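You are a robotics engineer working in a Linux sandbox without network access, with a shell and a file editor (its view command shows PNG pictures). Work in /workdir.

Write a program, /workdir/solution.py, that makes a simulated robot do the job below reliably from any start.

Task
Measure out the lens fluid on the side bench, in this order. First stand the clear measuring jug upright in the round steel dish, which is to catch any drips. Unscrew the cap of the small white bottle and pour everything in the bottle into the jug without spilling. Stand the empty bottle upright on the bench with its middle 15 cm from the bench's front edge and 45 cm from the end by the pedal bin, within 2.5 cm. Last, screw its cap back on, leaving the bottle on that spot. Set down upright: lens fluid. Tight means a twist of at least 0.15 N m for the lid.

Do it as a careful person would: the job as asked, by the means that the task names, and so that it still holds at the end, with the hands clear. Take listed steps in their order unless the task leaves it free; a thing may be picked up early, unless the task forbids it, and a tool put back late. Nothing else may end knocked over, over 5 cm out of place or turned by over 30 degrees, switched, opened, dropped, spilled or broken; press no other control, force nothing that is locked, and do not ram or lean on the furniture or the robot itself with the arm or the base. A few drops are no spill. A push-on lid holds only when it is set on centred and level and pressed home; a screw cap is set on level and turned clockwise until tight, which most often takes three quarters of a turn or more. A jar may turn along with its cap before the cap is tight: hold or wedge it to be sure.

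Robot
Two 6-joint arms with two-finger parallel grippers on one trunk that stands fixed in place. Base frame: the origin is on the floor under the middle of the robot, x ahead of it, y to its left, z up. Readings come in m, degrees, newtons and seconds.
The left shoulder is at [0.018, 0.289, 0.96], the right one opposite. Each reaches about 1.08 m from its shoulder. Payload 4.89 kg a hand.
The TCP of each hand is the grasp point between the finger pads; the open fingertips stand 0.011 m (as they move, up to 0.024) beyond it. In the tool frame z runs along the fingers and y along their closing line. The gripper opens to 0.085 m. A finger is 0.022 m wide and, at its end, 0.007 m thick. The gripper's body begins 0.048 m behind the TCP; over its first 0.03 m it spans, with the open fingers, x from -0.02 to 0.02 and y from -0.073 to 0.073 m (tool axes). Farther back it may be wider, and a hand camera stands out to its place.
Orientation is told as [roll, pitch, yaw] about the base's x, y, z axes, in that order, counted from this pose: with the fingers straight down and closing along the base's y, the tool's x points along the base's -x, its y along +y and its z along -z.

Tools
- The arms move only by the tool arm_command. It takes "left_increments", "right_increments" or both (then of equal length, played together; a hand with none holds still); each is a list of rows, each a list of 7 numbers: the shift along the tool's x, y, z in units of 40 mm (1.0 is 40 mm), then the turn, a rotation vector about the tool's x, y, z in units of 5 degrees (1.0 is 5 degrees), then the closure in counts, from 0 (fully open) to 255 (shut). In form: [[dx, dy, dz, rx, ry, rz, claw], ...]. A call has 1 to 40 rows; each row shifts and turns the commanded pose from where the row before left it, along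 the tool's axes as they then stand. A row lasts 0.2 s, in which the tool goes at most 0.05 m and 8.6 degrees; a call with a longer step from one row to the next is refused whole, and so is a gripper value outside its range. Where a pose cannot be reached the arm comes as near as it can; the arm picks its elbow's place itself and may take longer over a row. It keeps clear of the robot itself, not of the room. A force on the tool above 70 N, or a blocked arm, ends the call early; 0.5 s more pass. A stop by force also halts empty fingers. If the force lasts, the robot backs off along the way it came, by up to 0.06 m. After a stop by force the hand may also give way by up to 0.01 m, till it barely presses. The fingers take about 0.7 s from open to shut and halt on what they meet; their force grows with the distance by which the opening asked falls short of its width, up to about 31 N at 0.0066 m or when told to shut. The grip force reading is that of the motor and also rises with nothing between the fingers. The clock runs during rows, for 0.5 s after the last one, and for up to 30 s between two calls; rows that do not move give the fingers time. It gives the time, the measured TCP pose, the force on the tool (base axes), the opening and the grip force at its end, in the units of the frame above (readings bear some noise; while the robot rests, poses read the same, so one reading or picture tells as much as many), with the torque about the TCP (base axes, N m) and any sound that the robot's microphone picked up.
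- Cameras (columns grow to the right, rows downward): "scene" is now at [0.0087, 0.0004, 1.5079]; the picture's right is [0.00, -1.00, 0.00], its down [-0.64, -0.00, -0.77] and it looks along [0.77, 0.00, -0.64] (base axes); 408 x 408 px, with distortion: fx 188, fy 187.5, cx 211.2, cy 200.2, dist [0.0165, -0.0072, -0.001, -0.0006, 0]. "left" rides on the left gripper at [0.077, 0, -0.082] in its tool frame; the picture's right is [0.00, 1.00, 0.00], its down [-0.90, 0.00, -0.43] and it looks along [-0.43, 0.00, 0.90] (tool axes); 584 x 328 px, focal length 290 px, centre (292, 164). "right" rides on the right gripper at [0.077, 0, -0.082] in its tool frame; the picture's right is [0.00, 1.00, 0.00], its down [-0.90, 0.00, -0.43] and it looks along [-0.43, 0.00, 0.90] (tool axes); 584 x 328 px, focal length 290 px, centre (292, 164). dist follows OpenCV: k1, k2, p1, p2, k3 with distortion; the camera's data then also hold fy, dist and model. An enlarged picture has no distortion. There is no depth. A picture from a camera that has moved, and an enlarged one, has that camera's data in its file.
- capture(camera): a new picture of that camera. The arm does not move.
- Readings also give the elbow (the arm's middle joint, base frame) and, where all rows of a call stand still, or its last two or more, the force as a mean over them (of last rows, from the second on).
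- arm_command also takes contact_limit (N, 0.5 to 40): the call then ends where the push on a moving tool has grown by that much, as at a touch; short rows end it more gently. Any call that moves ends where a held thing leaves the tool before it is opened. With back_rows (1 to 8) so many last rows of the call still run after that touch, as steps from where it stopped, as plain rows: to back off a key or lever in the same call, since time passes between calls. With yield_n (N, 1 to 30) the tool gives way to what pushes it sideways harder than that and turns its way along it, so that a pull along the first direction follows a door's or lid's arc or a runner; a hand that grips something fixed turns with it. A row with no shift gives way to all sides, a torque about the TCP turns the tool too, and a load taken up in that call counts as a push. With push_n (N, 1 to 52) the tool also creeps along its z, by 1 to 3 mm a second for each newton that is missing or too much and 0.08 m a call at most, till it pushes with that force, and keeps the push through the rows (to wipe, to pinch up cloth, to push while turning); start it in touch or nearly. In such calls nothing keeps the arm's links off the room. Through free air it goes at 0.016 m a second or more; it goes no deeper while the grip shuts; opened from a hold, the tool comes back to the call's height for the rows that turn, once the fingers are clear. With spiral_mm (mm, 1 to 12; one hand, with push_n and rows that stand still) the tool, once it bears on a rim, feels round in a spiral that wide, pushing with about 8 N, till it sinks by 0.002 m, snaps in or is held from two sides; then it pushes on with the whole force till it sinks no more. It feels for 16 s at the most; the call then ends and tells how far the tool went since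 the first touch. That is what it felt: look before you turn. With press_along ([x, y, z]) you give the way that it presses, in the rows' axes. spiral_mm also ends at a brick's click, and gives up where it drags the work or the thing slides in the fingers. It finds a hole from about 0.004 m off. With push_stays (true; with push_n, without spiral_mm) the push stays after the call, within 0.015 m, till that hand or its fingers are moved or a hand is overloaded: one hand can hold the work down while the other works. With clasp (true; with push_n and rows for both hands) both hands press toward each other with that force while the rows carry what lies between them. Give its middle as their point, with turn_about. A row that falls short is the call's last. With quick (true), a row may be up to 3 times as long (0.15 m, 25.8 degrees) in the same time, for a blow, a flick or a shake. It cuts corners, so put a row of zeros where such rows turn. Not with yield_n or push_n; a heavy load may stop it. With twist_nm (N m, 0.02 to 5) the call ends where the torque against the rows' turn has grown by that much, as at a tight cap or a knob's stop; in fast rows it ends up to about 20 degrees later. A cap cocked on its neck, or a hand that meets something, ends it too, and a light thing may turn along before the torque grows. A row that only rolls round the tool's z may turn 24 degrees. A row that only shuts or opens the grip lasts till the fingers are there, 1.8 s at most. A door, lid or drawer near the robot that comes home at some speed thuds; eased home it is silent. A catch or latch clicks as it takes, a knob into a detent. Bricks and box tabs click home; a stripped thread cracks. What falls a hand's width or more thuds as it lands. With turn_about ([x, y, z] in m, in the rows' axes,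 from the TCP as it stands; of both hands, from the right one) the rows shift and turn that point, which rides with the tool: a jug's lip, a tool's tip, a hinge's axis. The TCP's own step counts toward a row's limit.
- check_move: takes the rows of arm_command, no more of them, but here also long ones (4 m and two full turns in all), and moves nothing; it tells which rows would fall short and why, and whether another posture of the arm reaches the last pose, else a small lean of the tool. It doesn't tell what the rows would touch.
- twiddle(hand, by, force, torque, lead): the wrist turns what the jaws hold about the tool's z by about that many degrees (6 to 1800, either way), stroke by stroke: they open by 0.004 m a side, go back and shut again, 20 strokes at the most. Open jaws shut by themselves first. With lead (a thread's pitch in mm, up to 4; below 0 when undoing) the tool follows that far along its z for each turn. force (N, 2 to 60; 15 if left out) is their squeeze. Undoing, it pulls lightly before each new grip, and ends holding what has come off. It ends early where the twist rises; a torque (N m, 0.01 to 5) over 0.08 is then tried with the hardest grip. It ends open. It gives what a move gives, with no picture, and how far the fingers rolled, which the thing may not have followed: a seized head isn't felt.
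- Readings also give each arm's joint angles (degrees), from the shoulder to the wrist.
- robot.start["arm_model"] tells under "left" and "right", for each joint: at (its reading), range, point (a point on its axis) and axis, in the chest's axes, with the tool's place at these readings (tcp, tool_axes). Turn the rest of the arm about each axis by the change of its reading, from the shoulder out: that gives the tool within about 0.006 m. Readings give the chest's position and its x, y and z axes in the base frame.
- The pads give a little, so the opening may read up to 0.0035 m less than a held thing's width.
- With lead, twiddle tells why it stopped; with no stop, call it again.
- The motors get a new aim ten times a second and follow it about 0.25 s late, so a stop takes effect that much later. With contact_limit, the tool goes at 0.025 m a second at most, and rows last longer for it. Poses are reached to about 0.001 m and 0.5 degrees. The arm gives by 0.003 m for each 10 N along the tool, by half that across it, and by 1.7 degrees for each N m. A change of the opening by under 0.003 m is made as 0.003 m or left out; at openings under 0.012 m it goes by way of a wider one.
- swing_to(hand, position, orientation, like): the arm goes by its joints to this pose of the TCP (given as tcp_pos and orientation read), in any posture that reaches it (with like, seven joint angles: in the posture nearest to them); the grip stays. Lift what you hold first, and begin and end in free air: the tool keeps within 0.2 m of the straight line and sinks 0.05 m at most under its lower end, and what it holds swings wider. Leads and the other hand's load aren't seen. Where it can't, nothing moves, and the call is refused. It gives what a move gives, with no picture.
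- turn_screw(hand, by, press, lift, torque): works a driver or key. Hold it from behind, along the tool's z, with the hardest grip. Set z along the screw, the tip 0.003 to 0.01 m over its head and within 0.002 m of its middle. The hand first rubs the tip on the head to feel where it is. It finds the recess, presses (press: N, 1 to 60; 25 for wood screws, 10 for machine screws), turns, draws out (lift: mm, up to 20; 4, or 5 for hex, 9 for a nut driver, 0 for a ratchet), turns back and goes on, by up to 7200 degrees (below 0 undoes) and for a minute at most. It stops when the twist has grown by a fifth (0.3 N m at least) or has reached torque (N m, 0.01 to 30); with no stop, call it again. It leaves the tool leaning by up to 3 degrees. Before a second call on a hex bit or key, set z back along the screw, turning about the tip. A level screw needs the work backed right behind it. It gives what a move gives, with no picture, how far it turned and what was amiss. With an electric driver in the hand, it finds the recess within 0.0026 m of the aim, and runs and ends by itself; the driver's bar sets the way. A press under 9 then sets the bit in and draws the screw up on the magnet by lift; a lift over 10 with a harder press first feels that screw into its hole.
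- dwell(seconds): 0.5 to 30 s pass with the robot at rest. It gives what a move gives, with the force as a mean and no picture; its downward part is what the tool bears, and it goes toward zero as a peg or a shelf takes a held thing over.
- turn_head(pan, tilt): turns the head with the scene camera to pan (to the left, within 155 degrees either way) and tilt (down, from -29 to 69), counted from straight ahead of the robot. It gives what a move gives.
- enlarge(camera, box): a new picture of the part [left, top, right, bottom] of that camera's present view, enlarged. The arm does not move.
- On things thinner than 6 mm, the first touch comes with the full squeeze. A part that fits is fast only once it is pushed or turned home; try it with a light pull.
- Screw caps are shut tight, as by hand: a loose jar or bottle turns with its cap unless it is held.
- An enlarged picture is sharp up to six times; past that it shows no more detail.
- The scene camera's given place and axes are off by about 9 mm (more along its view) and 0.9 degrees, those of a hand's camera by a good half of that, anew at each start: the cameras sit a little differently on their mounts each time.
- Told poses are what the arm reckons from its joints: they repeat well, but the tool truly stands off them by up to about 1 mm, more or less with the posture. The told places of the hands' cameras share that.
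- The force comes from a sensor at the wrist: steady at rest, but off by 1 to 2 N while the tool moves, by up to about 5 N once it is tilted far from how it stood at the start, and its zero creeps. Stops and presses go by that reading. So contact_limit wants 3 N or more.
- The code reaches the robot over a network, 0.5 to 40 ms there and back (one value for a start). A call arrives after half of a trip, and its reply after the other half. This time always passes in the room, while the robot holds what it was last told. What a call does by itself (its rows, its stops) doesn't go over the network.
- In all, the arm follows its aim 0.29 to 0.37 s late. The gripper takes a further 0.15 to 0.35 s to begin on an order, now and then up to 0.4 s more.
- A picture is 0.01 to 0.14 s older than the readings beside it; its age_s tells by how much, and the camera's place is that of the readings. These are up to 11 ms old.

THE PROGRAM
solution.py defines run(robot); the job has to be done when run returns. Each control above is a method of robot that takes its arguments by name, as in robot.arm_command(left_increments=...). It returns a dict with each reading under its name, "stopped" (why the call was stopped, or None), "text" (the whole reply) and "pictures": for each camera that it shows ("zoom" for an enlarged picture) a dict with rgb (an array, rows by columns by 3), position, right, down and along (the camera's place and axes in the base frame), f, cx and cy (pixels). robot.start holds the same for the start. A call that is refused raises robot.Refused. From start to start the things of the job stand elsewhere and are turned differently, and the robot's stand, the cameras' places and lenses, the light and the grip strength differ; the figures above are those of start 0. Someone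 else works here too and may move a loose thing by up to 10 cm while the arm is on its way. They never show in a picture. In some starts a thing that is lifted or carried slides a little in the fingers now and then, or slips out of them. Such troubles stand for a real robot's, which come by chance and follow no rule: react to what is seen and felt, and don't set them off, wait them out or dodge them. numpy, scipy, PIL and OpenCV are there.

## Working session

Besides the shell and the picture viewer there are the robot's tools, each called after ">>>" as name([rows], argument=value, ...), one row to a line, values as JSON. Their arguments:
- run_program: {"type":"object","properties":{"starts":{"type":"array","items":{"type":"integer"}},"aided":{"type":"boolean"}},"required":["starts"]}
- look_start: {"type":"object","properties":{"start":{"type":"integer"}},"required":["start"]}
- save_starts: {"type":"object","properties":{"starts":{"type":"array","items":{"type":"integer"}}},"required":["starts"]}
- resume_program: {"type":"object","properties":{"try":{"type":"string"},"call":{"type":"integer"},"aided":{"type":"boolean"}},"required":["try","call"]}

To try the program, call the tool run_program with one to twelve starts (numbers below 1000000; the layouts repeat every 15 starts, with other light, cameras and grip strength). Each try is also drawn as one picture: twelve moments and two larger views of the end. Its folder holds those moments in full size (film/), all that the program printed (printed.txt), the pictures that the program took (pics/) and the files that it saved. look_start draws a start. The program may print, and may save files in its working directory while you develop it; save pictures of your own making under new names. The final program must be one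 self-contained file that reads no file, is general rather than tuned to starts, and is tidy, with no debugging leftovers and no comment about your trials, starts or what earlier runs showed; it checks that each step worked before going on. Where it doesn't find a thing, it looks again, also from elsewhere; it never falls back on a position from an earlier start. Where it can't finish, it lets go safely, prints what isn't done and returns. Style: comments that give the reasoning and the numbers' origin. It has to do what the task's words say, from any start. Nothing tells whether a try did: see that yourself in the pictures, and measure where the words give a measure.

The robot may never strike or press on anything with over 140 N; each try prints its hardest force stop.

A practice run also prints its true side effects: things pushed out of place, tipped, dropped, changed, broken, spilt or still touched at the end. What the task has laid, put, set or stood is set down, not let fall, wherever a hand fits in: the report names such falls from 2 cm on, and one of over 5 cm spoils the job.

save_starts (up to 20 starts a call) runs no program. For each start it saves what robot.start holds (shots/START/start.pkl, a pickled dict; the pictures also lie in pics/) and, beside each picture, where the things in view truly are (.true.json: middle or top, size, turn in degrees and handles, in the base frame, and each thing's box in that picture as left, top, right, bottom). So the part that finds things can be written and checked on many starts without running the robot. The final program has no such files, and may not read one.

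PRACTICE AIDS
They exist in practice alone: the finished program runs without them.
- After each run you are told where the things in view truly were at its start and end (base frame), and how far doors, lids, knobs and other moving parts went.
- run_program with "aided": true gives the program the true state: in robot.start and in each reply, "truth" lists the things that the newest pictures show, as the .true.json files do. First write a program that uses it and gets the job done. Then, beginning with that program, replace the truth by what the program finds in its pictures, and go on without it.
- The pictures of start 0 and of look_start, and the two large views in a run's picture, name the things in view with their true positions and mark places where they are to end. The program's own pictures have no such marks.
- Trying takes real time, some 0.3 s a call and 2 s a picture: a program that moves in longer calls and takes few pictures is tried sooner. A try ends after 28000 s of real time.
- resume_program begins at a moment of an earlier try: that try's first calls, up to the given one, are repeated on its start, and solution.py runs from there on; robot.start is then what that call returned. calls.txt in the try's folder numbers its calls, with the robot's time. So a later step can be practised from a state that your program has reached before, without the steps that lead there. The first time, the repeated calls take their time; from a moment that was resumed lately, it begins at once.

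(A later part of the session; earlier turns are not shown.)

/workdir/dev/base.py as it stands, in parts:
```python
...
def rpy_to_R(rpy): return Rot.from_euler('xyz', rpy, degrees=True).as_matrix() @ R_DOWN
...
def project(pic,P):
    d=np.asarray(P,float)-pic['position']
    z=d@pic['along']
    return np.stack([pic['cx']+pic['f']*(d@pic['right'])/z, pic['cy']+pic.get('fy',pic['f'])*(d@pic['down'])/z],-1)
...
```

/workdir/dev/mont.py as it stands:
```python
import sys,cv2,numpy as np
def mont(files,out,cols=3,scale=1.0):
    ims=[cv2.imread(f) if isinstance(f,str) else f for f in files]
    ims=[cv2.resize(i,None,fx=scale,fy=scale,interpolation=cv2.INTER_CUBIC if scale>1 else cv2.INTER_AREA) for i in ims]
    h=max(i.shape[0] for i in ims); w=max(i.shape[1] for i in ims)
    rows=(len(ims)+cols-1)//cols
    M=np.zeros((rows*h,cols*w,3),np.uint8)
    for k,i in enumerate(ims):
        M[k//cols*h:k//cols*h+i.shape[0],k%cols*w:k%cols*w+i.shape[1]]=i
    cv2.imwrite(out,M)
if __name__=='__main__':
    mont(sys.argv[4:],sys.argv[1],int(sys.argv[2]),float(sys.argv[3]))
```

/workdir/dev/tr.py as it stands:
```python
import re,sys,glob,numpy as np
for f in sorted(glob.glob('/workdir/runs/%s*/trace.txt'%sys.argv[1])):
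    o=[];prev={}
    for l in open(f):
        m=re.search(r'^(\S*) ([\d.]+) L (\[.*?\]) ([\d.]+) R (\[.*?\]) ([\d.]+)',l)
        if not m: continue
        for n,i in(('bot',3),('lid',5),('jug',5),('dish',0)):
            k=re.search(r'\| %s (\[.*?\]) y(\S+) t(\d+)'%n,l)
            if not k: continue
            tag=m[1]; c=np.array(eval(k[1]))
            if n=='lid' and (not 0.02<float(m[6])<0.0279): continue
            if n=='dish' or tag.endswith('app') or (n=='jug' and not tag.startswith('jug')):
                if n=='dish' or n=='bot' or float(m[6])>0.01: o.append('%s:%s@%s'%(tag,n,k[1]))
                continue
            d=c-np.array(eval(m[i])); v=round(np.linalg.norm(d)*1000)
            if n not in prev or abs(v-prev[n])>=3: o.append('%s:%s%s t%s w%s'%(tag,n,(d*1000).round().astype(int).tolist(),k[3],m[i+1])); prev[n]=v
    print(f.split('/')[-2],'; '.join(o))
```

>>> run_program(starts=[9,10,11,12,13,14,15,16,17,18], aided=true)

```text
start 9: the program ran to its end; ended at 136 s after 52 calls; force stops 0; side effects: none; picture: runs/012_start9/film.png
truly, at the start (base frame, m): measuring jug middle [0.729, -0.378, 0.922], turned 9.0 degrees; steel parts dish middle [0.84, -0.14, 0.871], turned 84.0 degrees; lens fluid bottle middle [0.75, 0.055, 0.905], turned -24.0 degrees; side bench top [0.82, -0.2, 0.85], turned 180.0 degrees
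truly, at the end (base frame, m): measuring jug middle [0.851, -0.144, 0.936], turned 6.0 degrees; steel parts dish middle [0.84, -0.14, 0.871], turned 84.0 degrees; lens fluid bottle middle [0.74, -0.001, 0.905], turned -28.0 degrees; side bench top [0.82, -0.2, 0.85], turned 180.0 degrees; lid middle [0.74, -0.001, 0.954], turned 83.0 degrees; felt wax applicator middle [0.9, 0.02, 0.874], turned 180.0 degrees; wire brush middle [0.76, 0.36, 0.87], turned -172.0 degrees; cover plate middle [0.98, 0.15, 0.854], turned -90.0 degrees; setting block middle [1.02, -0.1, 0.862], turned -90.0 degrees; tin of guard wax middle [1.1, 0.02, 0.86], turned 180.0 degrees; bolt middle [0.915, -0.325, 0.859], turned -158.0 degrees; washer middle [1.02, -0.27, 0.851], turned 180.0 degrees
truly, parts that move: degreaser spray trigger turns from 0 (shut) to 20 (open) degrees: -0 at the start, -0 to -0 on the way, -0 at the end
yaw -76.7
yaw -92.0 [-0.06, 0.08, 0.24]

start 10: the program ran to its end; ended at 127 s after 51 calls; force stops 0; side effects: none; picture: runs/012_start10/film.png
truly, at the start (base frame, m): measuring jug middle [0.793, -0.365, 0.922], turned 3.0 degrees; steel parts dish middle [0.8, -0.147, 0.871], turned 168.0 degrees; lens fluid bottle middle [0.697, 0.198, 0.905], turned 50.0 degrees; side bench top [0.87, -0.2, 0.85], turned 180.0 degrees; lid middle [0.697, 0.198, 0.954], turned 50.0 degrees
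truly, at the end (base frame, m): measuring jug middle [0.81, -0.152, 0.936], turned -1.0 degrees; steel parts dish middle [0.8, -0.147, 0.871], turned 168.0 degrees; lens fluid bottle middle [0.789, 0.0, 0.905], turned 44.0 degrees; side bench top [0.87, -0.2, 0.85], turned 180.0 degrees; lid middle [0.789, 0.0, 0.954], turned 145.0 degrees; felt wax applicator middle [0.95, 0.02, 0.874], turned 180.0 degrees; wire brush middle [0.81, 0.36, 0.87], turned -172.0 degrees; cover plate middle [1.03, 0.15, 0.854], turned -90.0 degrees; setting block middle [1.07, -0.1, 0.862], turned -90.0 degrees; bolt middle [0.935, -0.27, 0.859], turned -175.0 degrees; tin of guard wax middle [1.15, 0.02, 0.86], turned 180.0 degrees; bolt middle [0.965, -0.325, 0.859], turned -158.0 degrees; washer middle [1.07, -0.27, 0.851], turned 180.0 degrees
yaw -78.2
yaw -91.0 [-0.1, -0.07, 0.37]

start 11: the program ran to its end; ended at 122 s after 52 calls; force stops 0; side effects: none; picture: runs/012_start11/film.png
truly, at the start (base frame, m): measuring jug middle [0.685, -0.37, 0.922], turned 180.0 degrees; steel parts dish middle [0.663, -0.171, 0.871], turned -82.0 degrees; lens fluid bottle middle [0.648, 0.26, 0.905], turned -22.0 degrees; side bench top [0.82, -0.2, 0.85], turned -180.0 degrees; lid middle [0.648, 0.26, 0.954], turned -22.0 degrees
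truly, at the end (base frame, m): measuring jug middle [0.646, -0.182, 0.936], turned 180.0 degrees; steel parts dish middle [0.663, -0.171, 0.871], turned -82.0 degrees; lens fluid bottle middle [0.737, 0.001, 0.905], turned -41.0 degrees; side bench top [0.82, -0.2, 0.85], turned -180.0 degrees; lid middle [0.737, 0.001, 0.956], turned -135.0 degrees; clamp bar middle [0.75, 0.2, 0.858], turned -100.0 degrees; felt wax applicator middle [0.9, 0.02, 0.874], turned -180.0 degrees; wire brush middle [0.76, 0.36, 0.87], turned -172.0 degrees; cover plate middle [0.98, 0.15, 0.854], turned -90.0 degrees; setting block middle [1.02, -0.1, 0.862], turned -90.0 degrees; bolt middle [0.885, -0.27, 0.859], turned -175.0 degrees; tin of guard wax middle [1.1, 0.02, 0.86], turned -180.0 degrees; bolt middle [0.915, -0.325, 0.859], turned -158.0 degrees
truly, parts that move: degreaser spray trigger turns from 0 (shut) to 20 (open) degrees: -0 at the start, -0 to -0 on the way, -0 at the end
yaw 87.9
yaw 84.9 [0.04, 0.01, 0.13]

start 12: the program ran to its end; ended at 133 s after 52 calls; force stops 0; side effects: none; picture: runs/012_start12/film.png
truly, at the start (base frame, m): measuring jug middle [0.685, -0.37, 0.922], turned 180.0 degrees; steel parts dish middle [0.773, -0.133, 0.871], turned -85.0 degrees; lens fluid bottle middle [0.787, 0.018, 0.905], turned 176.0 degrees; side bench top [0.82, -0.2, 0.85], turned 180.0 degrees
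truly, at the end (base frame, m): measuring jug middle [0.75, -0.143, 0.936], turned -174.0 degrees; steel parts dish middle [0.773, -0.133, 0.871], turned -85.0 degrees; lens fluid bottle middle [0.67, -0.016, 0.905], turned -146.0 degrees; side bench top [0.82, -0.2, 0.85], turned 180.0 degrees; lid middle [0.67, -0.016, 0.957], turned -123.0 degrees; clamp bar middle [0.75, 0.2, 0.858], turned -100.0 degrees; felt wax applicator middle [0.9, 0.02, 0.874], turned 180.0 degrees; wire brush middle [0.76, 0.36, 0.87], turned -172.0 degrees; cover plate middle [0.98, 0.15, 0.854], turned -90.0 degrees; setting block middle [1.02, -0.1, 0.862], turned -90.0 degrees; bolt middle [0.885, -0.27, 0.859], turned -175.0 degrees; tin of guard wax middle [1.1, 0.02, 0.86], turned 180.0 degrees; bolt middle [0.915, -0.325, 0.859], turned -158.0 degrees; bolt middle [0.9, -0.38, 0.859], turned 166.0 degrees
yaw -131.7
yaw -154.2 [0.09, 0.0, 0.0]

start 13: the program ran to its end; ended at 124 s after 51 calls; force stops 0; side effects: none; picture: runs/012_start13/film.png
truly, at the start (base frame, m): measuring jug middle [0.635, -0.37, 0.922], turned 180.0 degrees; steel parts dish middle [0.635, -0.161, 0.871], turned -28.0 degrees; lens fluid bottle middle [0.565, 0.066, 0.905], turned -9.0 degrees; side bench top [0.77, -0.2, 0.85], turned 180.0 degrees; lid middle [0.565, 0.066, 0.954], turned -9.0 degrees
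truly, at the end (base frame, m): measuring jug middle [0.618, -0.164, 0.936], turned -178.0 degrees; steel parts dish middle [0.635, -0.161, 0.871], turned -28.0 degrees; lens fluid bottle middle [0.69, 0.001, 0.905], turned -4.0 degrees; side bench top [0.77, -0.2, 0.85], turned 180.0 degrees; lid middle [0.69, 0.001, 0.954], turned 106.0 degrees; clamp bar middle [0.7, 0.2, 0.858], turned -100.0 degrees; felt wax applicator middle [0.85, 0.02, 0.874], turned 180.0 degrees; wire brush middle [0.71, 0.36, 0.87], turned -172.0 degrees; cover plate middle [0.93, 0.15, 0.854], turned -90.0 degrees; setting block middle [0.97, -0.1, 0.862], turned -90.0 degrees; bolt middle [0.835, -0.27, 0.859], turned -175.0 degrees; tin of guard wax middle [1.05, 0.02, 0.86], turned 180.0 degrees; bolt middle [0.865, -0.325, 0.859], turned -158.0 degrees; washer middle [0.97, -0.27, 0.851], turned 180.0 degrees
truly, parts that move: degreaser spray trigger turns from 0 (shut) to 20 (open) degrees: -0 at the start, -0 to -0 on the way, -0 at the end
yaw -76.7
yaw -92.6 [-0.02, -0.03, 0.21]

start 14: the program ran to its end; ended at 134 s after 52 calls; force stops 0; side effects: none; picture: runs/012_start14/film.png
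truly, at the start (base frame, m): measuring jug middle [0.746, -0.37, 0.922], turned -167.0 degrees; steel parts dish middle [0.809, -0.173, 0.871], turned -86.0 degrees; lens fluid bottle middle [0.869, -0.015, 0.905], turned -65.0 degrees; side bench top [0.87, -0.2, 0.85], turned 180.0 degrees
truly, at the end (base frame, m): measuring jug middle [0.793, -0.18, 0.936], turned -165.0 degrees; steel parts dish middle [0.809, -0.173, 0.871], turned -86.0 degrees; lens fluid bottle middle [0.789, 0.0, 0.905], turned -69.0 degrees; side bench top [0.87, -0.2, 0.85], turned 180.0 degrees; lid middle [0.789, 0.0, 0.954], turned 42.0 degrees; felt wax applicator middle [0.95, 0.02, 0.874], turned 180.0 degrees; wire brush middle [0.81, 0.36, 0.87], turned -172.0 degrees; cover plate middle [1.03, 0.15, 0.854], turned -90.0 degrees; setting block middle [1.07, -0.1, 0.862], turned -90.0 degrees; bolt middle [0.935, -0.27, 0.859], turned -175.0 degrees; tin of guard wax middle [1.15, 0.02, 0.86], turned 180.0 degrees; bolt middle [0.965, -0.325, 0.859], turned -158.0 degrees; washer middle [1.07, -0.27, 0.851], turned 180.0 degrees
truly, parts that move: degreaser spray trigger turns from 0 (shut) to 20 (open) degrees: -0 at the start, -0 to -0 on the way, -0 at the end
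yaw -75.8
yaw -91.9 [0.01, 0.01, 0.21]

start 15: the program ran to its end; ended at 137 s after 52 calls; force stops 0; side effects: none; picture: runs/012_start15/film.png
truly, at the start (base frame, m): measuring jug middle [0.685, -0.37, 0.922], turned 180.0 degrees; steel parts dish middle [0.818, -0.135, 0.871], turned -79.0 degrees; lens fluid bottle middle [0.625, 0.095, 0.905], turned 119.0 degrees; side bench top [0.82, -0.2, 0.85], turned 180.0 degrees; lid middle [0.625, 0.095, 0.954], turned 119.0 degrees
truly, at the end (base frame, m): measuring jug middle [0.803, -0.138, 0.936], turned 177.0 degrees; steel parts dish middle [0.818, -0.135, 0.871], turned -79.0 degrees; lens fluid bottle middle [0.74, 0.001, 0.905], turned 118.0 degrees; side bench top [0.82, -0.2, 0.85], turned 180.0 degrees; lid middle [0.74, 0.001, 0.954], turned -135.0 degrees; felt wax applicator middle [0.9, 0.02, 0.874], turned 180.0 degrees; wire brush middle [0.76, 0.36, 0.87], turned -172.0 degrees; cover plate middle [0.98, 0.15, 0.854], turned -90.0 degrees; setting block middle [1.02, -0.1, 0.862], turned -90.0 degrees; bolt middle [0.885, -0.27, 0.859], turned -175.0 degrees; tin of guard wax middle [1.1, 0.02, 0.86], turned 180.0 degrees; bolt middle [0.915, -0.325, 0.859], turned -158.0 degrees; washer middle [1.02, -0.27, 0.851], turned 180.0 degrees
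yaw -78.7
yaw -92.6 [-0.05, -0.04, 0.24]

start 16: the program ran to its end; ended at 65 s after 32 calls; force stops 0; side effects: lens fluid is still touched; lens fluid/cap is still touched; picture: runs/012_start16/film.png
truly, at the start (base frame, m): measuring jug middle [0.735, -0.37, 0.922], turned 180.0 degrees; steel parts dish middle [0.744, -0.158, 0.871], turned 87.0 degrees; lens fluid bottle middle [0.684, 0.101, 0.905], turned -138.0 degrees; side bench top [0.87, -0.2, 0.85], turned 180.0 degrees
truly, at the end (base frame, m): measuring jug middle [0.727, -0.162, 0.936], turned -179.0 degrees; steel parts dish middle [0.744, -0.158, 0.871], turned 87.0 degrees; lens fluid bottle middle [0.698, 0.07, 0.907], turned -126.0 degrees; side bench top [0.87, -0.2, 0.85], turned 180.0 degrees; lid middle [0.693, 0.077, 0.971], turned 155.0 degrees; clamp bar middle [0.8, 0.2, 0.858], turned -100.0 degrees; felt wax applicator middle [0.95, 0.02, 0.874], turned 180.0 degrees; wire brush middle [0.81, 0.36, 0.87], turned -172.0 degrees; cover plate middle [1.03, 0.15, 0.854], turned -90.0 degrees; setting block middle [1.07, -0.1, 0.862], turned -90.0 degrees; sanding block middle [1.05, 0.33, 0.865], turned -160.0 degrees
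ABORT cap_lift

start 17: the program ran to its end; ended at 142 s after 52 calls; force stops 0; side effects: none; picture: runs/012_start17/film.png
truly, at the start (base frame, m): measuring jug middle [0.672, -0.35, 0.922], turned -2.0 degrees; steel parts dish middle [0.881, -0.115, 0.871], turned 74.0 degrees; lens fluid bottle middle [0.846, 0.236, 0.905], turned 128.0 degrees; side bench top [0.82, -0.2, 0.85], turned 180.0 degrees
truly, at the end (base frame, m): measuring jug middle [0.892, -0.121, 0.936], turned -6.0 degrees; steel parts dish middle [0.881, -0.115, 0.871], turned 74.0 degrees; lens fluid bottle middle [0.733, 0.001, 0.905], turned 109.0 degrees; side bench top [0.82, -0.2, 0.85], turned 180.0 degrees; lid middle [0.733, 0.001, 0.956], turned 44.0 degrees; clamp bar middle [0.75, 0.2, 0.858], turned -100.0 degrees; felt wax applicator middle [0.9, 0.02, 0.874], turned 180.0 degrees; wire brush middle [0.76, 0.36, 0.87], turned -172.0 degrees; cover plate middle [0.98, 0.15, 0.854], turned -90.0 degrees; setting block middle [1.02, -0.1, 0.862], turned -90.0 degrees; bolt middle [0.885, -0.27, 0.859], turned -175.0 degrees; tin of guard wax middle [1.1, 0.02, 0.86], turned 180.0 degrees; bolt middle [0.915, -0.325, 0.859], turned -158.0 degrees
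truly, parts that move: degreaser spray trigger turns from 0 (shut) to 20 (open) degrees: -0 at the start, -0 to -0 on the way, -0 at the end
yaw 96.1
yaw 93.1 [0.2, -0.05, 0.22]

start 18: the program ran to its end; ended at 136 s after 52 calls; force stops 0; side effects: none; picture: runs/012_start18/film.png
truly, at the start (base frame, m): measuring jug middle [0.71, -0.342, 0.922], turned -10.0 degrees; steel parts dish middle [0.846, -0.144, 0.871], turned 84.0 degrees; lens fluid bottle middle [0.655, 0.014, 0.905], turned -78.0 degrees; side bench top [0.82, -0.2, 0.85], turned 180.0 degrees; lid middle [0.655, 0.014, 0.954], turned -78.0 degrees
truly, at the end (base frame, m): measuring jug middle [0.856, -0.149, 0.936], turned -9.0 degrees; steel parts dish middle [0.846, -0.144, 0.871], turned 84.0 degrees; lens fluid bottle middle [0.741, -0.001, 0.905], turned -73.0 degrees; side bench top [0.82, -0.2, 0.85], turned 180.0 degrees; lid middle [0.741, -0.001, 0.954], turned 37.0 degrees; felt wax applicator middle [0.9, 0.02, 0.874], turned 180.0 degrees; wire brush middle [0.76, 0.36, 0.87], turned -172.0 degrees; cover plate middle [0.98, 0.15, 0.854], turned -90.0 degrees; setting block middle [1.02, -0.1, 0.862], turned -90.0 degrees; bolt middle [0.885, -0.27, 0.859], turned -175.0 degrees; tin of guard wax middle [1.1, 0.02, 0.86], turned 180.0 degrees; bolt middle [0.915, -0.325, 0.859], turned -158.0 degrees; washer middle [1.02, -0.27, 0.851], turned 180.0 degrees
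truly, parts that move: degreaser spray trigger turns from 0 (shut) to 20 (open) degrees: -0 at the start, -0 to -0 on the way, -0 at the end
yaw -77.2
yaw -91.5 [-0.02, -0.06, 0.33]
```

```bash
cd /workdir; python3 dev/tr.py 012
```

```text
012_start10 jug_lift:jug[48, 38, -68] t6 w0.0048; bot_lift:bot[3, -1, 11] t0 w0.0532; unscrew:lid[0, -1, -17] t0 w0.0276
012_start11 jug_lift:jug[19, 38, -66] t5 w0.0048; jug_set:jug[20, 40, -68] t0 w0.0279; bot_lift:bot[4, -1, 10] t0 w0.0519; bot_carry:bot[3, -1, -13] t4 w0.0517; unscrew:lid[-2, 2, -15] t2 w0.0275; bot_up:jug@[0.646, -0.187, 0.939]; pour50:jug@[0.647, -0.182, 0.936]; pour150:jug@[0.643, -0.191, 0.941]; bot_goal:jug@[0.646, -0.182, 0.936]
012_start12 jug_lift:jug[19, 38, -69] t6 w0.0052; bot_lift:bot[4, -1, 10] t1 w0.0524; bot_carry:bot[19, -8, -15] t0 w0.0512; unscrew:lid[0, 0, -15] t0 w0.0272; bot_up:jug@[0.758, -0.147, 0.939]; pour50:jug@[0.76, -0.144, 0.936]; pour150:jug@[0.751, -0.152, 0.941]; bot_goal:jug@[0.75, -0.143, 0.936]; bot_goal:bot[24, -12, -16] t7 w0.0472; spiral:bot[49, -24, -16] t35 w0.0; off:bot[27, -36, -16] t38 w0.0853; off:bot[19, -57, -49] t0 w0.0853
012_start13 jug_lift:jug[18, 39, -66] t5 w0.0047; jug_set:jug[19, 40, -68] t0 w0.0279; bot_lift:bot[2, -1, 10] t0 w0.0524; unscrew:lid[0, 0, -18] t0 w0.0273
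012_start14 jug_lift:jug[17, 36, -66] t5 w0.004; bot_lift:bot[3, -1, 10] t1 w0.0518; unscrew:lid[1, 0, -14] t0 w0.0277
012_start15 jug_lift:jug[19, 38, -67] t5 w0.0049; jug_set:jug[21, 40, -68] t0 w0.0281; bot_lift:bot[2, -2, 9] t0 w0.0527; unscrew:lid[1, 0, -16] t0 w0.0272
012_start16 jug_lift:jug[19, 38, -67] t5 w0.0047; jug_set:jug[19, 39, -70] t0 w0.0281; bot_lift:bot[2, -1, 2] t0 w0.053; bot_carry:bot[2, -1, -15] t0 w0.0511; unscrew:lid[1, -1, -17] t2 w0.0273; unscrew:bot[2, -1, -18] t10 w0.0495
012_start17 jug_lift:jug[47, 38, -68] t5 w0.0041; bot_lift:bot[4, -1, 11] t0 w0.0516; unscrew:lid[1, -1, -16] t0 w0.0276; bot_up:bot[-1, 0, 6] t4 w0.0511; bot_goal:bot[-5, 3, 8] t4 w0.0511
012_start18 jug_lift:jug[47, 38, -68] t5 w0.004; bot_lift:bot[4, -1, 9] t0 w0.052; unscrew:lid[-2, 1, -16] t0 w0.0272
012_start9 jug_lift:jug[48, 40, -68] t5 w0.0048; bot_lift:bot[3, -2, 11] t1 w0.0533; unscrew:lid[0, 0, -16] t0 w0.0271
```

```bash
cd /workdir; f(){ sed 's/ R \[[^]]*\] [0-9.]* //; s/| lid [^|s]*//; s/stopped in row.*hand)://; s/the force on the tool changed.*/CONTACT/' | cut -c1-170; }; for i in 11 12 16; do echo $i; grep -E '^bot_(lift|carry|set)' runs/012_start$i/trace.txt | f; done; echo 17; grep -E '^(bot_up|pour150|bot_goal)' runs/012_start17/trace.txt | f; echo 7;  grep -E '^(cap_lift|cap_away|cap_back)' runs/011_start7/trace.txt | sed 's/L \[[^]]*\] [0-9.]* //; s/| bolt.*//' | cut -c1-120
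```

```text
11
bot_lift 33.6 L [0.6444, 0.2606, 0.9202] 0.0519 | bot [0.648, 0.26, 0.93] y-22.0 t0 
bot_carry 36.2 L [0.6488, 0.0711, 0.9191] 0.0517 | bot [0.652, 0.07, 0.906] y-42.0 t4 
bot_set 37.2 L [0.6487, 0.0711, 0.919] 0.0517  CONTACT
12
bot_lift 34.1 L [0.7844, 0.0189, 0.9203] 0.0524 | bot [0.788, 0.018, 0.93] y175.0 t1 
bot_carry 36.3 L [0.6474, 0.0708, 0.9204] 0.0512 | bot [0.666, 0.063, 0.905] y173.0 t0 
bot_set 37.3 L [0.6475, 0.0706, 0.9204] 0.0512  CONTACT
16
bot_lift 33.9 L [0.681, 0.102, 0.9197] 0.053 | bot [0.683, 0.101, 0.922] y-135.0 t0 
bot_carry 35.5 L [0.6969, 0.0717, 0.9202] 0.0511 | bot [0.699, 0.071, 0.905] y-131.0 t0 
bot_set 36.5 L [0.6971, 0.0715, 0.9199] 0.0511  CONTACT
17
bot_up 73.2 L [0.6472, 0.0708, 1.0689] 0.0511 | bot [0.646, 0.071, 1.075] y110.0 t4  
bot_up 76.7 L [0.8925, -0.048, 1.0691] 0.0511 | bot [0.891, -0.048, 1.076] y110.0 t4  
pour150 95.0 L [0.8777, -0.0777, 1.1354] 0.0511 | bot [0.875, -0.08, 1.13] y-166.0 t150  
pour150 100.7 L [0.8923, -0.049, 1.0689] 0.0511 | bot [0.891, -0.049, 1.075] y110.0 t4  
bot_goal 102.5 L [0.7372, 0.0005, 1.0649] 0.0511 | bot [0.736, 0.001, 1.072] y110.0 t4  
bot_goal 104.2 L [0.7373, 0.0004, 0.9205] 0.0511 | bot [0.732, 0.003, 0.928] y110.0 t4  
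bot_goal 106.8 L [0.7377, 0.0012, 0.8984] 0.0511 | bot [0.732, 0.003, 0.906] y110.0 t5  CONTACT
7
cap_lift 64.3 R [0.6515, 0.0699, 0.9929] 0.0274  | lid [0.652, 0.069, 0.977] y-121.0 t0  
cap_lift 65.6 R [0.6512, 0.0696, 1.0532] 0.0266  | lid [0.652, 0.069, 1.041] y-119.0 t0  
cap_away 69.1 R [0.5216, -0.3001, 1.1504] 0.0266  | lid [0.522, -0.301, 1.138] y-138.0 t1  
cap_back 108.0 R [0.7387, 0.0003, 1.0604] 0.0266  | lid [0.74, 0.0, 1.051] y-78.0 t1 
cap_back 109.3 R [0.7396, -0.0, 0.9997] 0.0266  | lid [0.741, 0.0, 0.99] y-78.0 t1 
cap_back pic  
cap_back 113.8 R [0.7388, -0.0001, 0.9672] 0.0266  | lid [0.74, 0.0, 0.957] y-79.0 t1 
```

```bash
cd /workdir
cd dev; cat > t4.py <<'E'
from base import *
from mont import mont
acc=[];out=[]
for i in range(20):
    s=pickle.load(open(f'../shots/{i}/start.pkl','rb'))
    for h in('left','right'):
        pic=s['pictures'][h]; p=np.array(s[h+'_tcp_pos']); R=rpy_to_R(s[h+'_orientation'])
        if i<4: print(i,h,(R.T@(pic['position']-p)).round(4),(R.T@pic['along']).round(3),pic['f'],pic['cx'],pic['cy'],s[h+'_width'],s['pictures']['scene']['f'])
        if i in(0,2,6) :
            im=cv2.resize(pic['rgb'][...,::-1],None,fx=3,fy=3,interpolation=cv2.INTER_CUBIC); im=(255*(im/255.)**0.6).astype(np.uint8)
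            w=s[h+'_width']/2
            for sg in(1,):
                pts=np.array([[-.011,w,-.026],[-.011,w,.011],[.011,w,.011],[.011,w+.007,.011],[.011,w+.007,-.026],[.011,w,-.026],[.011,w,.011]])*[1,sg,1]
                uv=project(pic,p+pts@R.T)*3
                cv2.polylines(im,[uv.round().astype(np.int32)],False,(0,0,255),1)
            out.append(im[570:,1110:1620])
mont(out,'../v/a.png',3,0.9)
E
python3 t4.py
```

```text
0 left [ 0.0774 -0.0006 -0.0826] [-0.429  0.001  0.903] 289.6 292.0 164.0 0.0853 188.0
0 right [ 0.0763 -0.0003 -0.0814] [-0.43   0.001  0.903] 289.6 292.0 164.0 0.0853 188.0
1 left [ 0.0773  0.0008 -0.0828] [-0.432 -0.     0.902] 289.6 292.0 164.0 0.0851 172.1
1 right [ 0.0773 -0.0005 -0.0813] [-0.431  0.     0.903] 289.6 292.0 164.0 0.0851 172.1
2 left [ 0.0767  0.0004 -0.0826] [-0.431  0.001  0.902] 289.6 292.0 164.0 0.0852 192.1
2 right [ 0.0776 -0.0001 -0.0813] [-0.431  0.002  0.902] 289.6 292.0 164.0 0.0852 192.1
3 left [ 0.0773  0.0004 -0.0827] [-0.429 -0.001  0.903] 289.6 292.0 164.0 0.085 165.7
3 right [ 0.0771 -0.0007 -0.0812] [-0.431 -0.001  0.902] 289.6 292.0 164.0 0.085 165.7
```

View /workdir/v/a.png

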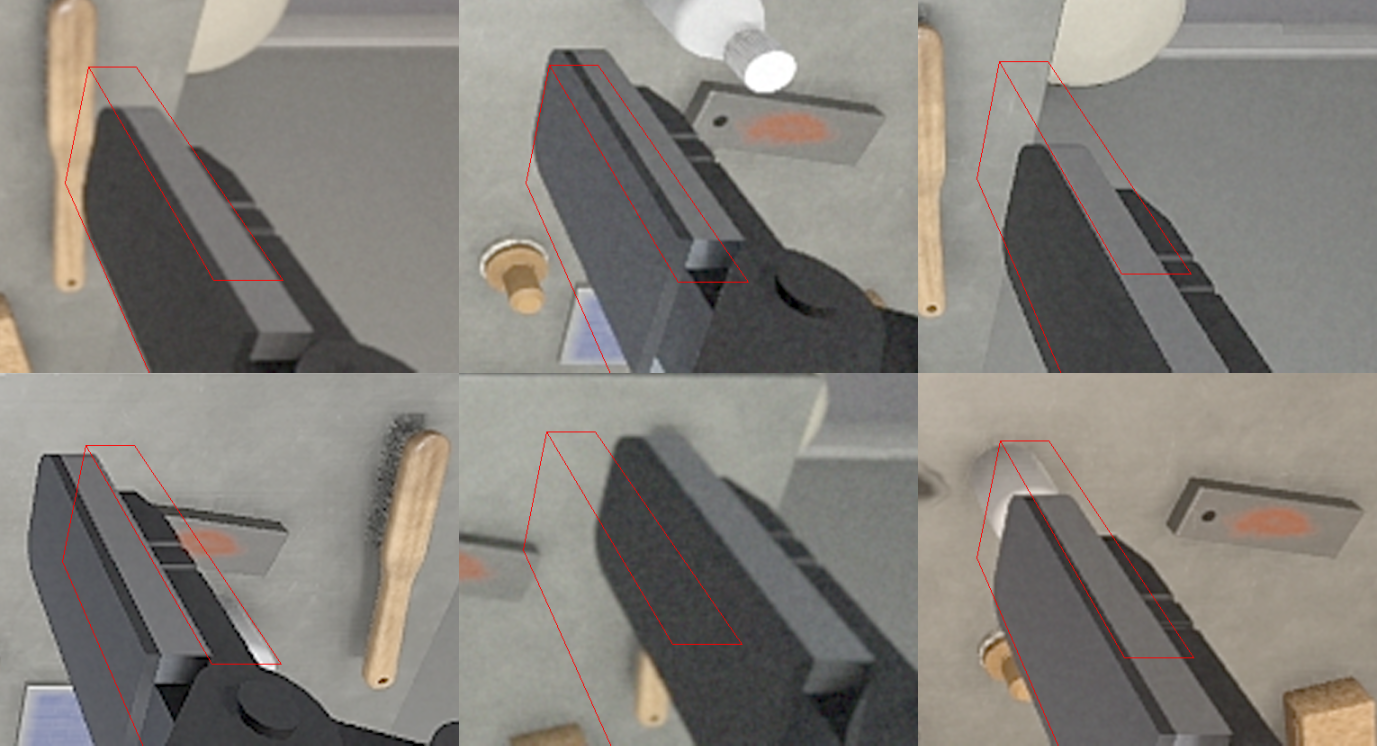

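```bash
cd /workdir; mkdir -p src; cat > src/p1_head.py <<'E'
"""Measure out the lens fluid: jug into the dish, uncap, pour, stand the bottle, cap it.

The right hand works from above (the jug by its rim, the cap); the left hand holds the
bottle from the side. Things are found by laying their known outlines over the edges in a
picture, first with the scene camera and then, closely, with the camera of the hand at work.
Lengths are in m, angles in degrees, forces in N; places are in the base frame.
"""
import itertools
import warnings

import cv2
import numpy as np
from scipy.spatial.transform import Rotation

X, Y, Z = np.eye(3)

# The task's own figures.
SPOT_FROM_FRONT, SPOT_FROM_END, SPOT_TOLERANCE = 0.15, 0.45, 0.025
TIGHT_NM = 0.15

# Sizes of the furniture and the things; a thing's heights count from its own foot.
BENCH_Z = 0.85
JUG_H, JUG_RIM_R, JUG_FOOT_R, JUG_SPOUT_R, JUG_HANDLE_R = 0.145, 0.0575, 0.051, 0.069, 0.10
DISH_H, DISH_RIM_R, DISH_FLOOR_H, DISH_FLOOR_R = 0.042, 0.073, 0.014, 0.0615
BOTTLE_H, BOTTLE_R, NECK_R = 0.110, 0.027, 0.0105
CAP_H, CAP_R, CAP_FOOT_H = 0.019, 0.014, 0.0945


class Trouble(Exception):
    """A step cannot be finished; the message says why."""


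# ---------------------------------------------------------------- geometry

def unit(v):
    return v / np.linalg.norm(v, axis=-1, keepdims=True)


def level(heading):
    """The level unit vector(s) with this heading (0 is ahead, 90 is left)."""
    a = np.radians(heading)
    return np.stack([np.cos(a), np.sin(a), 0 * a], -1)


def heading_of(v):
    return float(np.degrees(np.arctan2(v[1], v[0])))


def wrap(angle):
    return (angle + 180) % 360 - 180


def apart(a, b):
    """Distance as seen from above."""
    return np.linalg.norm((np.asarray(a) - b)[..., :2], axis=-1)


def at_height(p, z):
    return np.array([p[0], p[1], z])


def turn(axis, angle):
    return Rotation.from_rotvec(unit(axis) * np.radians(angle)).as_matrix()


def tilt_of(axis):
    return float(np.degrees(np.arccos(np.clip(axis[2], -1, 1))))


def righting(axis):
    """The smallest rotation that stands this axis upright."""
    return turn(np.cross(axis, Z) + 1e-12 * X, tilt_of(axis))


def from_above(yaw):
    """Tool axes (as columns) with the fingers down; the camera is then at heading yaw + 180."""
    return turn(Z, yaw) @ np.diag([-1.0, 1.0, -1.0])


def from_side(heading, dip):
    """Tool axes with the fingers along a heading, dipped below level, the camera on top."""
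    return turn(Z, heading) @ turn(Y, dip) @ np.column_stack([Z, -Y, X])


E
cat > src/p2_vision.py <<'E'
# ---------------------------------------------------------------- pictures

class View:
    """A picture with its pinhole camera; axes holds right, down and along as columns."""

    def __init__(self, picture, eye=None, axes=None):
        self.picture = picture
        self.eye = np.array(picture["position"]) if eye is None else eye
        self.axes = np.column_stack([picture[k] for k in ("right", "down", "along")]) if axes is None else axes
        # In log brightness an edge has the same strength in any light; 16 tames the grain in the dark.
        self.tone = np.log(picture["rgb"].astype(np.float32) + 16)
        self.fields = {}

    def project(self, points):
        d = (points - self.eye) @ self.axes
        centre = [self.picture["cx"], self.picture["cy"]]
        return (self.picture["f"] * d[..., :2] / np.maximum(d[..., 2:], 1e-3) + centre).astype(np.float32)

    def sample(self, image, points):
        """The image's values where an M x N array of points shows; 0 outside the picture."""
        return cv2.remap(image, np.clip(self.project(points), -9, 9999), None, cv2.INTER_LINEAR)

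    def field(self, kind, blur):
        """Per pixel, how clearly (0..1) an "edge" or a thin bright "line" runs there, and which way.

        The way is coded as the doubled angle of the normal, so that both sides count alike.
        """
        if (kind, blur) not in self.fields:
            tone = cv2.GaussianBlur(self.tone, (0, 0), blur)
            if kind == "edge":
                dv, du = np.gradient(tone, axis=(0, 1))
                way = ((du + 1j * dv) ** 2).mean(2)
                size = np.sqrt(abs(way))
            else:
                dv, du = np.gradient(tone.mean(2))
                (dvv, duv), duu = np.gradient(dv), np.gradient(du, axis=1)
                way = dvv - duu - 2j * duv
                size = np.maximum(np.minimum(abs(way), -1.5 * (duu + dvv)), 0)
            # Most pixels show no edge, so the median is the grain; 2.5 times that counts half.
            grain = 2.5 * np.median(size[size > 0])
            # Only the crest of an edge counts in full, however strong the edge is.
            crest = size / (cv2.dilate(size, np.ones((2 * round(blur) + 1,) * 2)) + 1e-9)
            way = way / (abs(way) + 1e-12) * crest ** 2 * size ** 2 / (size ** 2 + grain ** 2)
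            self.fields[kind, blur] = np.dstack([way.real, way.imag]).astype(np.float32)
        return self.fields[kind, blur]

    def support(self, points, normals, kind, blur):
        """How well (0..1) the picture bears out each point of an outline.

        A normal is that of the plane through the eye which touches the outline at the point.
        """
        seen = self.sample(self.field(kind, blur), points)
        u, v = normals @ self.axes[:, 0], normals @ self.axes[:, 1]
        size = np.hypot(seen[..., 0], seen[..., 1]) + 1e-9
        agree = (seen[..., 0] * (u * u - v * v) + seen[..., 1] * 2 * u * v) / (size * (u * u + v * v + 1e-18))
        return size * np.maximum(agree, 0) ** 4       # an edge 16 degrees askew counts half


def climb(score, start, spread, blurs):
    """Raise score(candidates, blur) by drawing candidates round the best ones so far, coarse to fine."""
    random = np.random.default_rng(0)
    best, shape = np.array(start, float), np.diag(np.square(spread))
    for blur in blurs:
        for _ in range(5):
            drawn = random.multivariate_normal(best, shape, 60 * len(best))
            drawn[0] = best
            scores = score(drawn, blur)
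            good = drawn[np.argsort(-scores)[:len(drawn) // 8]]
            best, shape = good[0], 0.85 * np.cov(good.T) + 0.15 * shape
    return best, float(scores.max())


def search(score, ranges, blurs, tries=4):
    """The best candidate and its score: a grid over the (low, high, step) ranges, then climbs from its peaks."""
    steps = np.array([step for _, _, step in ranges])
    grid = np.array(list(itertools.product(*[np.arange(low, high + step / 2, step) for low, high, step in ranges])))
    scores = np.concatenate([score(part, blurs[0]) for part in np.array_split(grid, len(grid) // 2000 + 1)])
    found = []
    while len(found) < tries and scores.max() > -1:
        peak = grid[scores.argmax()]
        found.append(climb(score, peak, 0.6 * steps, blurs))
        scores[(abs(grid - peak) < 2.5 * steps).all(1)] = -1
    return max(found, key=lambda pair: pair[1])


def find_mount(picture, width):
    """Where a hand camera truly sits in its tool's frame, from how it sees the open finger pads.

    The told mount is some 5 mm off each way, while the cap fits its neck only within 1 mm.
    Returns the eye, the camera's axes and the score.
    """
    told_eye = np.array([0.077, 0, -0.082])
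    told_axes = np.array([[0, 1, 0], [-0.9028, 0, -0.4301], [-0.4301, 0, 0.9028]]).T
    view = View(picture, told_eye, told_axes)
    # A pad's edges in mm (x, y from its face, z): 22 wide, 7.5 thick, 37.5 long, its tip 11 past the TCP.
    edges = [((-8, 0, 11), (8, 0, 11), 8), ((-11, 0, 8), (-11, 0, -18), 10), ((11, 1, 8), (11, 1, -24), 8),
             ((11, 7.5, 8), (11, 7.5, -24), 10), ((10.4, 1, 10.5), (10.4, 6.5, 10.5), 8),
             ((11, 2, -26.5), (11, 6.5, -26.5), 5)]
    points = np.concatenate([np.linspace(a, b, n) for a, b, n in edges]) / 1000 + Y * width / 2
    runs = np.concatenate([np.tile(np.subtract(b, a), (n, 1)) for a, b, n in edges])
    points, runs = np.r_[points, points * [1, -1, 1]], np.r_[runs, runs * [1, -1, 1]]

    def score(drawn, blur):
        back = Rotation.from_rotvec(-drawn[:, 3:] * told_axes[:, 2]).as_matrix().transpose(0, 2, 1)
        rays = (points - told_eye - drawn[:, None, :3]) @ back
        return view.support(told_eye + rays, np.cross(rays, runs @ back), "edge", blur).mean(1)

    best, quality = search(score, [(-0.018, 0.018, 0.0015)] * 3 + [(0, 0, 0.015)], (3, 1.5, 1))
    return told_eye + best[:3], turn(told_axes[:, 2], np.degrees(best[3])) @ told_axes, quality


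E
cat > dev/lib.py <<'E'
import glob,pickle,time,sys
sys.path.insert(0,'/workdir/dev')
from mont import mont
for _f in sorted(glob.glob('/workdir/src/p*.py')): exec(compile(open(_f).read(),_f,'exec'))
np.set_printoptions(precision=4,suppress=True,linewidth=200)
def thing(tr,name):
    for t in tr or []:
        if t['name']==name: return t
E
cat > dev/t5.py <<'E'
from lib import *
out=[];E=[]
for i in range(20):
    s=pickle.load(open(f'../shots/{i}/start.pkl','rb')); o=''
    for h in('left','right'):
        pic=s['pictures'][h]; t=time.time()
        eye,ax,q=find_mount(pic,s[h+'_width']); e=(eye-[0.077,0,-0.082])*1000; E.append(e)
        o+=' %s %.2f q%.2f'%(e.round(1),np.degrees(ax[1,1]),q)
        if i in(0,2,6):
            im=cv2.resize(pic['rgb'][...,::-1],None,fx=3,fy=3,interpolation=cv2.INTER_CUBIC); im=(255*(im/255.)**0.6).astype(np.uint8)
            w=s[h+'_width']/2
            pts=np.array([[-.011,w,-.0265],[-.011,w,.011],[.011,w,.011],[.011,w+.0075,.011],[.011,w+.0075,-.0265],[.011,w,-.0265],[.011,w,.011]])
            uv=View(pic,eye,ax).project(pts)*3+1
            cv2.polylines(im,[uv.round().astype(np.int32)],False,(0,0,255),1)
            out.append(im[570:,1110:1620])
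    print(i,o)
print(time.time()-t,np.mean(E,0),np.std(E,0))
mont(out,'../v/a.png',3,0.8)
E
cd dev; python3 t5.py
```

```text
0  [ 1.3 -0.7  4.9] 0.33 q0.39 [-2.1 -1.3 -2.7] -0.03 q0.46
1  [-7.4  2.6  9.4] -0.31 q0.43 [ 6.8  2.7 -8.6] -0.02 q0.42
2  [ 1.8  1.8 13. ] -0.04 q0.38 [ 2.1  6.2 -1.1] -0.10 q0.43
3  [ 3.8 -0.3 -2.9] 0.54 q0.43 [ 1.9  3.8 -0.7] 0.23 q0.41
4  [ 3.6  0.8 -6.3] 0.37 q0.43 [-1.3  6.3 16.1] -0.02 q0.46
5  [ 4.6 -5.8 -5.2] 0.72 q0.41 [2.7 1.  6.7] 0.53 q0.44
6  [-9.2 -5.2  8.2] -0.20 q0.40 [1.8 1.7 9. ] -0.25 q0.47
7  [ 1.7  3.  -4.1] 0.00 q0.41 [-1.3  4.9 -4.6] -0.37 q0.42
8  [ 4.6 -3.4 -4.1] 0.02 q0.43 [ 6.3  0.5 -2.2] -0.21 q0.43
9  [-3.  -0.9 -4.2] 0.00 q0.45 [-0.4 -3.   4.4] -0.23 q0.51
10  [ 5.2 -3.3  9.4] 0.14 q0.37 [ 1.9 -0.   1.9] 0.21 q0.50
11  [  9.3   6.5 -10.8] 0.31 q0.44 [-2.  -0.6  3.7] 0.45 q0.49
12  [ 3.  -1.1 -2.3] 0.18 q0.46 [  6.7   0.5 -10.1] -0.23 q0.44
13  [ 4.9 -2.6 -1.6] 0.17 q0.46 [-2.  -2.6  2.4] 0.33 q0.50
14  [  9.8   4.2 -16.4] -0.05 q0.48 [-4.1  1.9  1.1] -0.24 q0.44
15  [-4.9  3.7  4.3] -0.18 q0.47 [-10.9  -0.6  14.5] -0.20 q0.48
16  [ 1.6  1.8 -1.3] 0.73 q0.45 [2.6 1.5 1.4] -0.16 q0.46
17  [  7.1  -1.3 -17.1] 0.04 q0.44 [1.4 4.9 1.8] 0.16 q0.44
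18  [10.5  0.7 -2. ] 1.42 q0.42 [-0.4  0.8 -2.5] -0.03 q0.43
19  [-1.   0.5  3.1] 0.29 q0.50 [-0.2  0.6  2. ] 0.09 q0.42
0.32999515533447266 [1.4264 0.754  0.1634] [4.7068 2.9321 7.3238]
```

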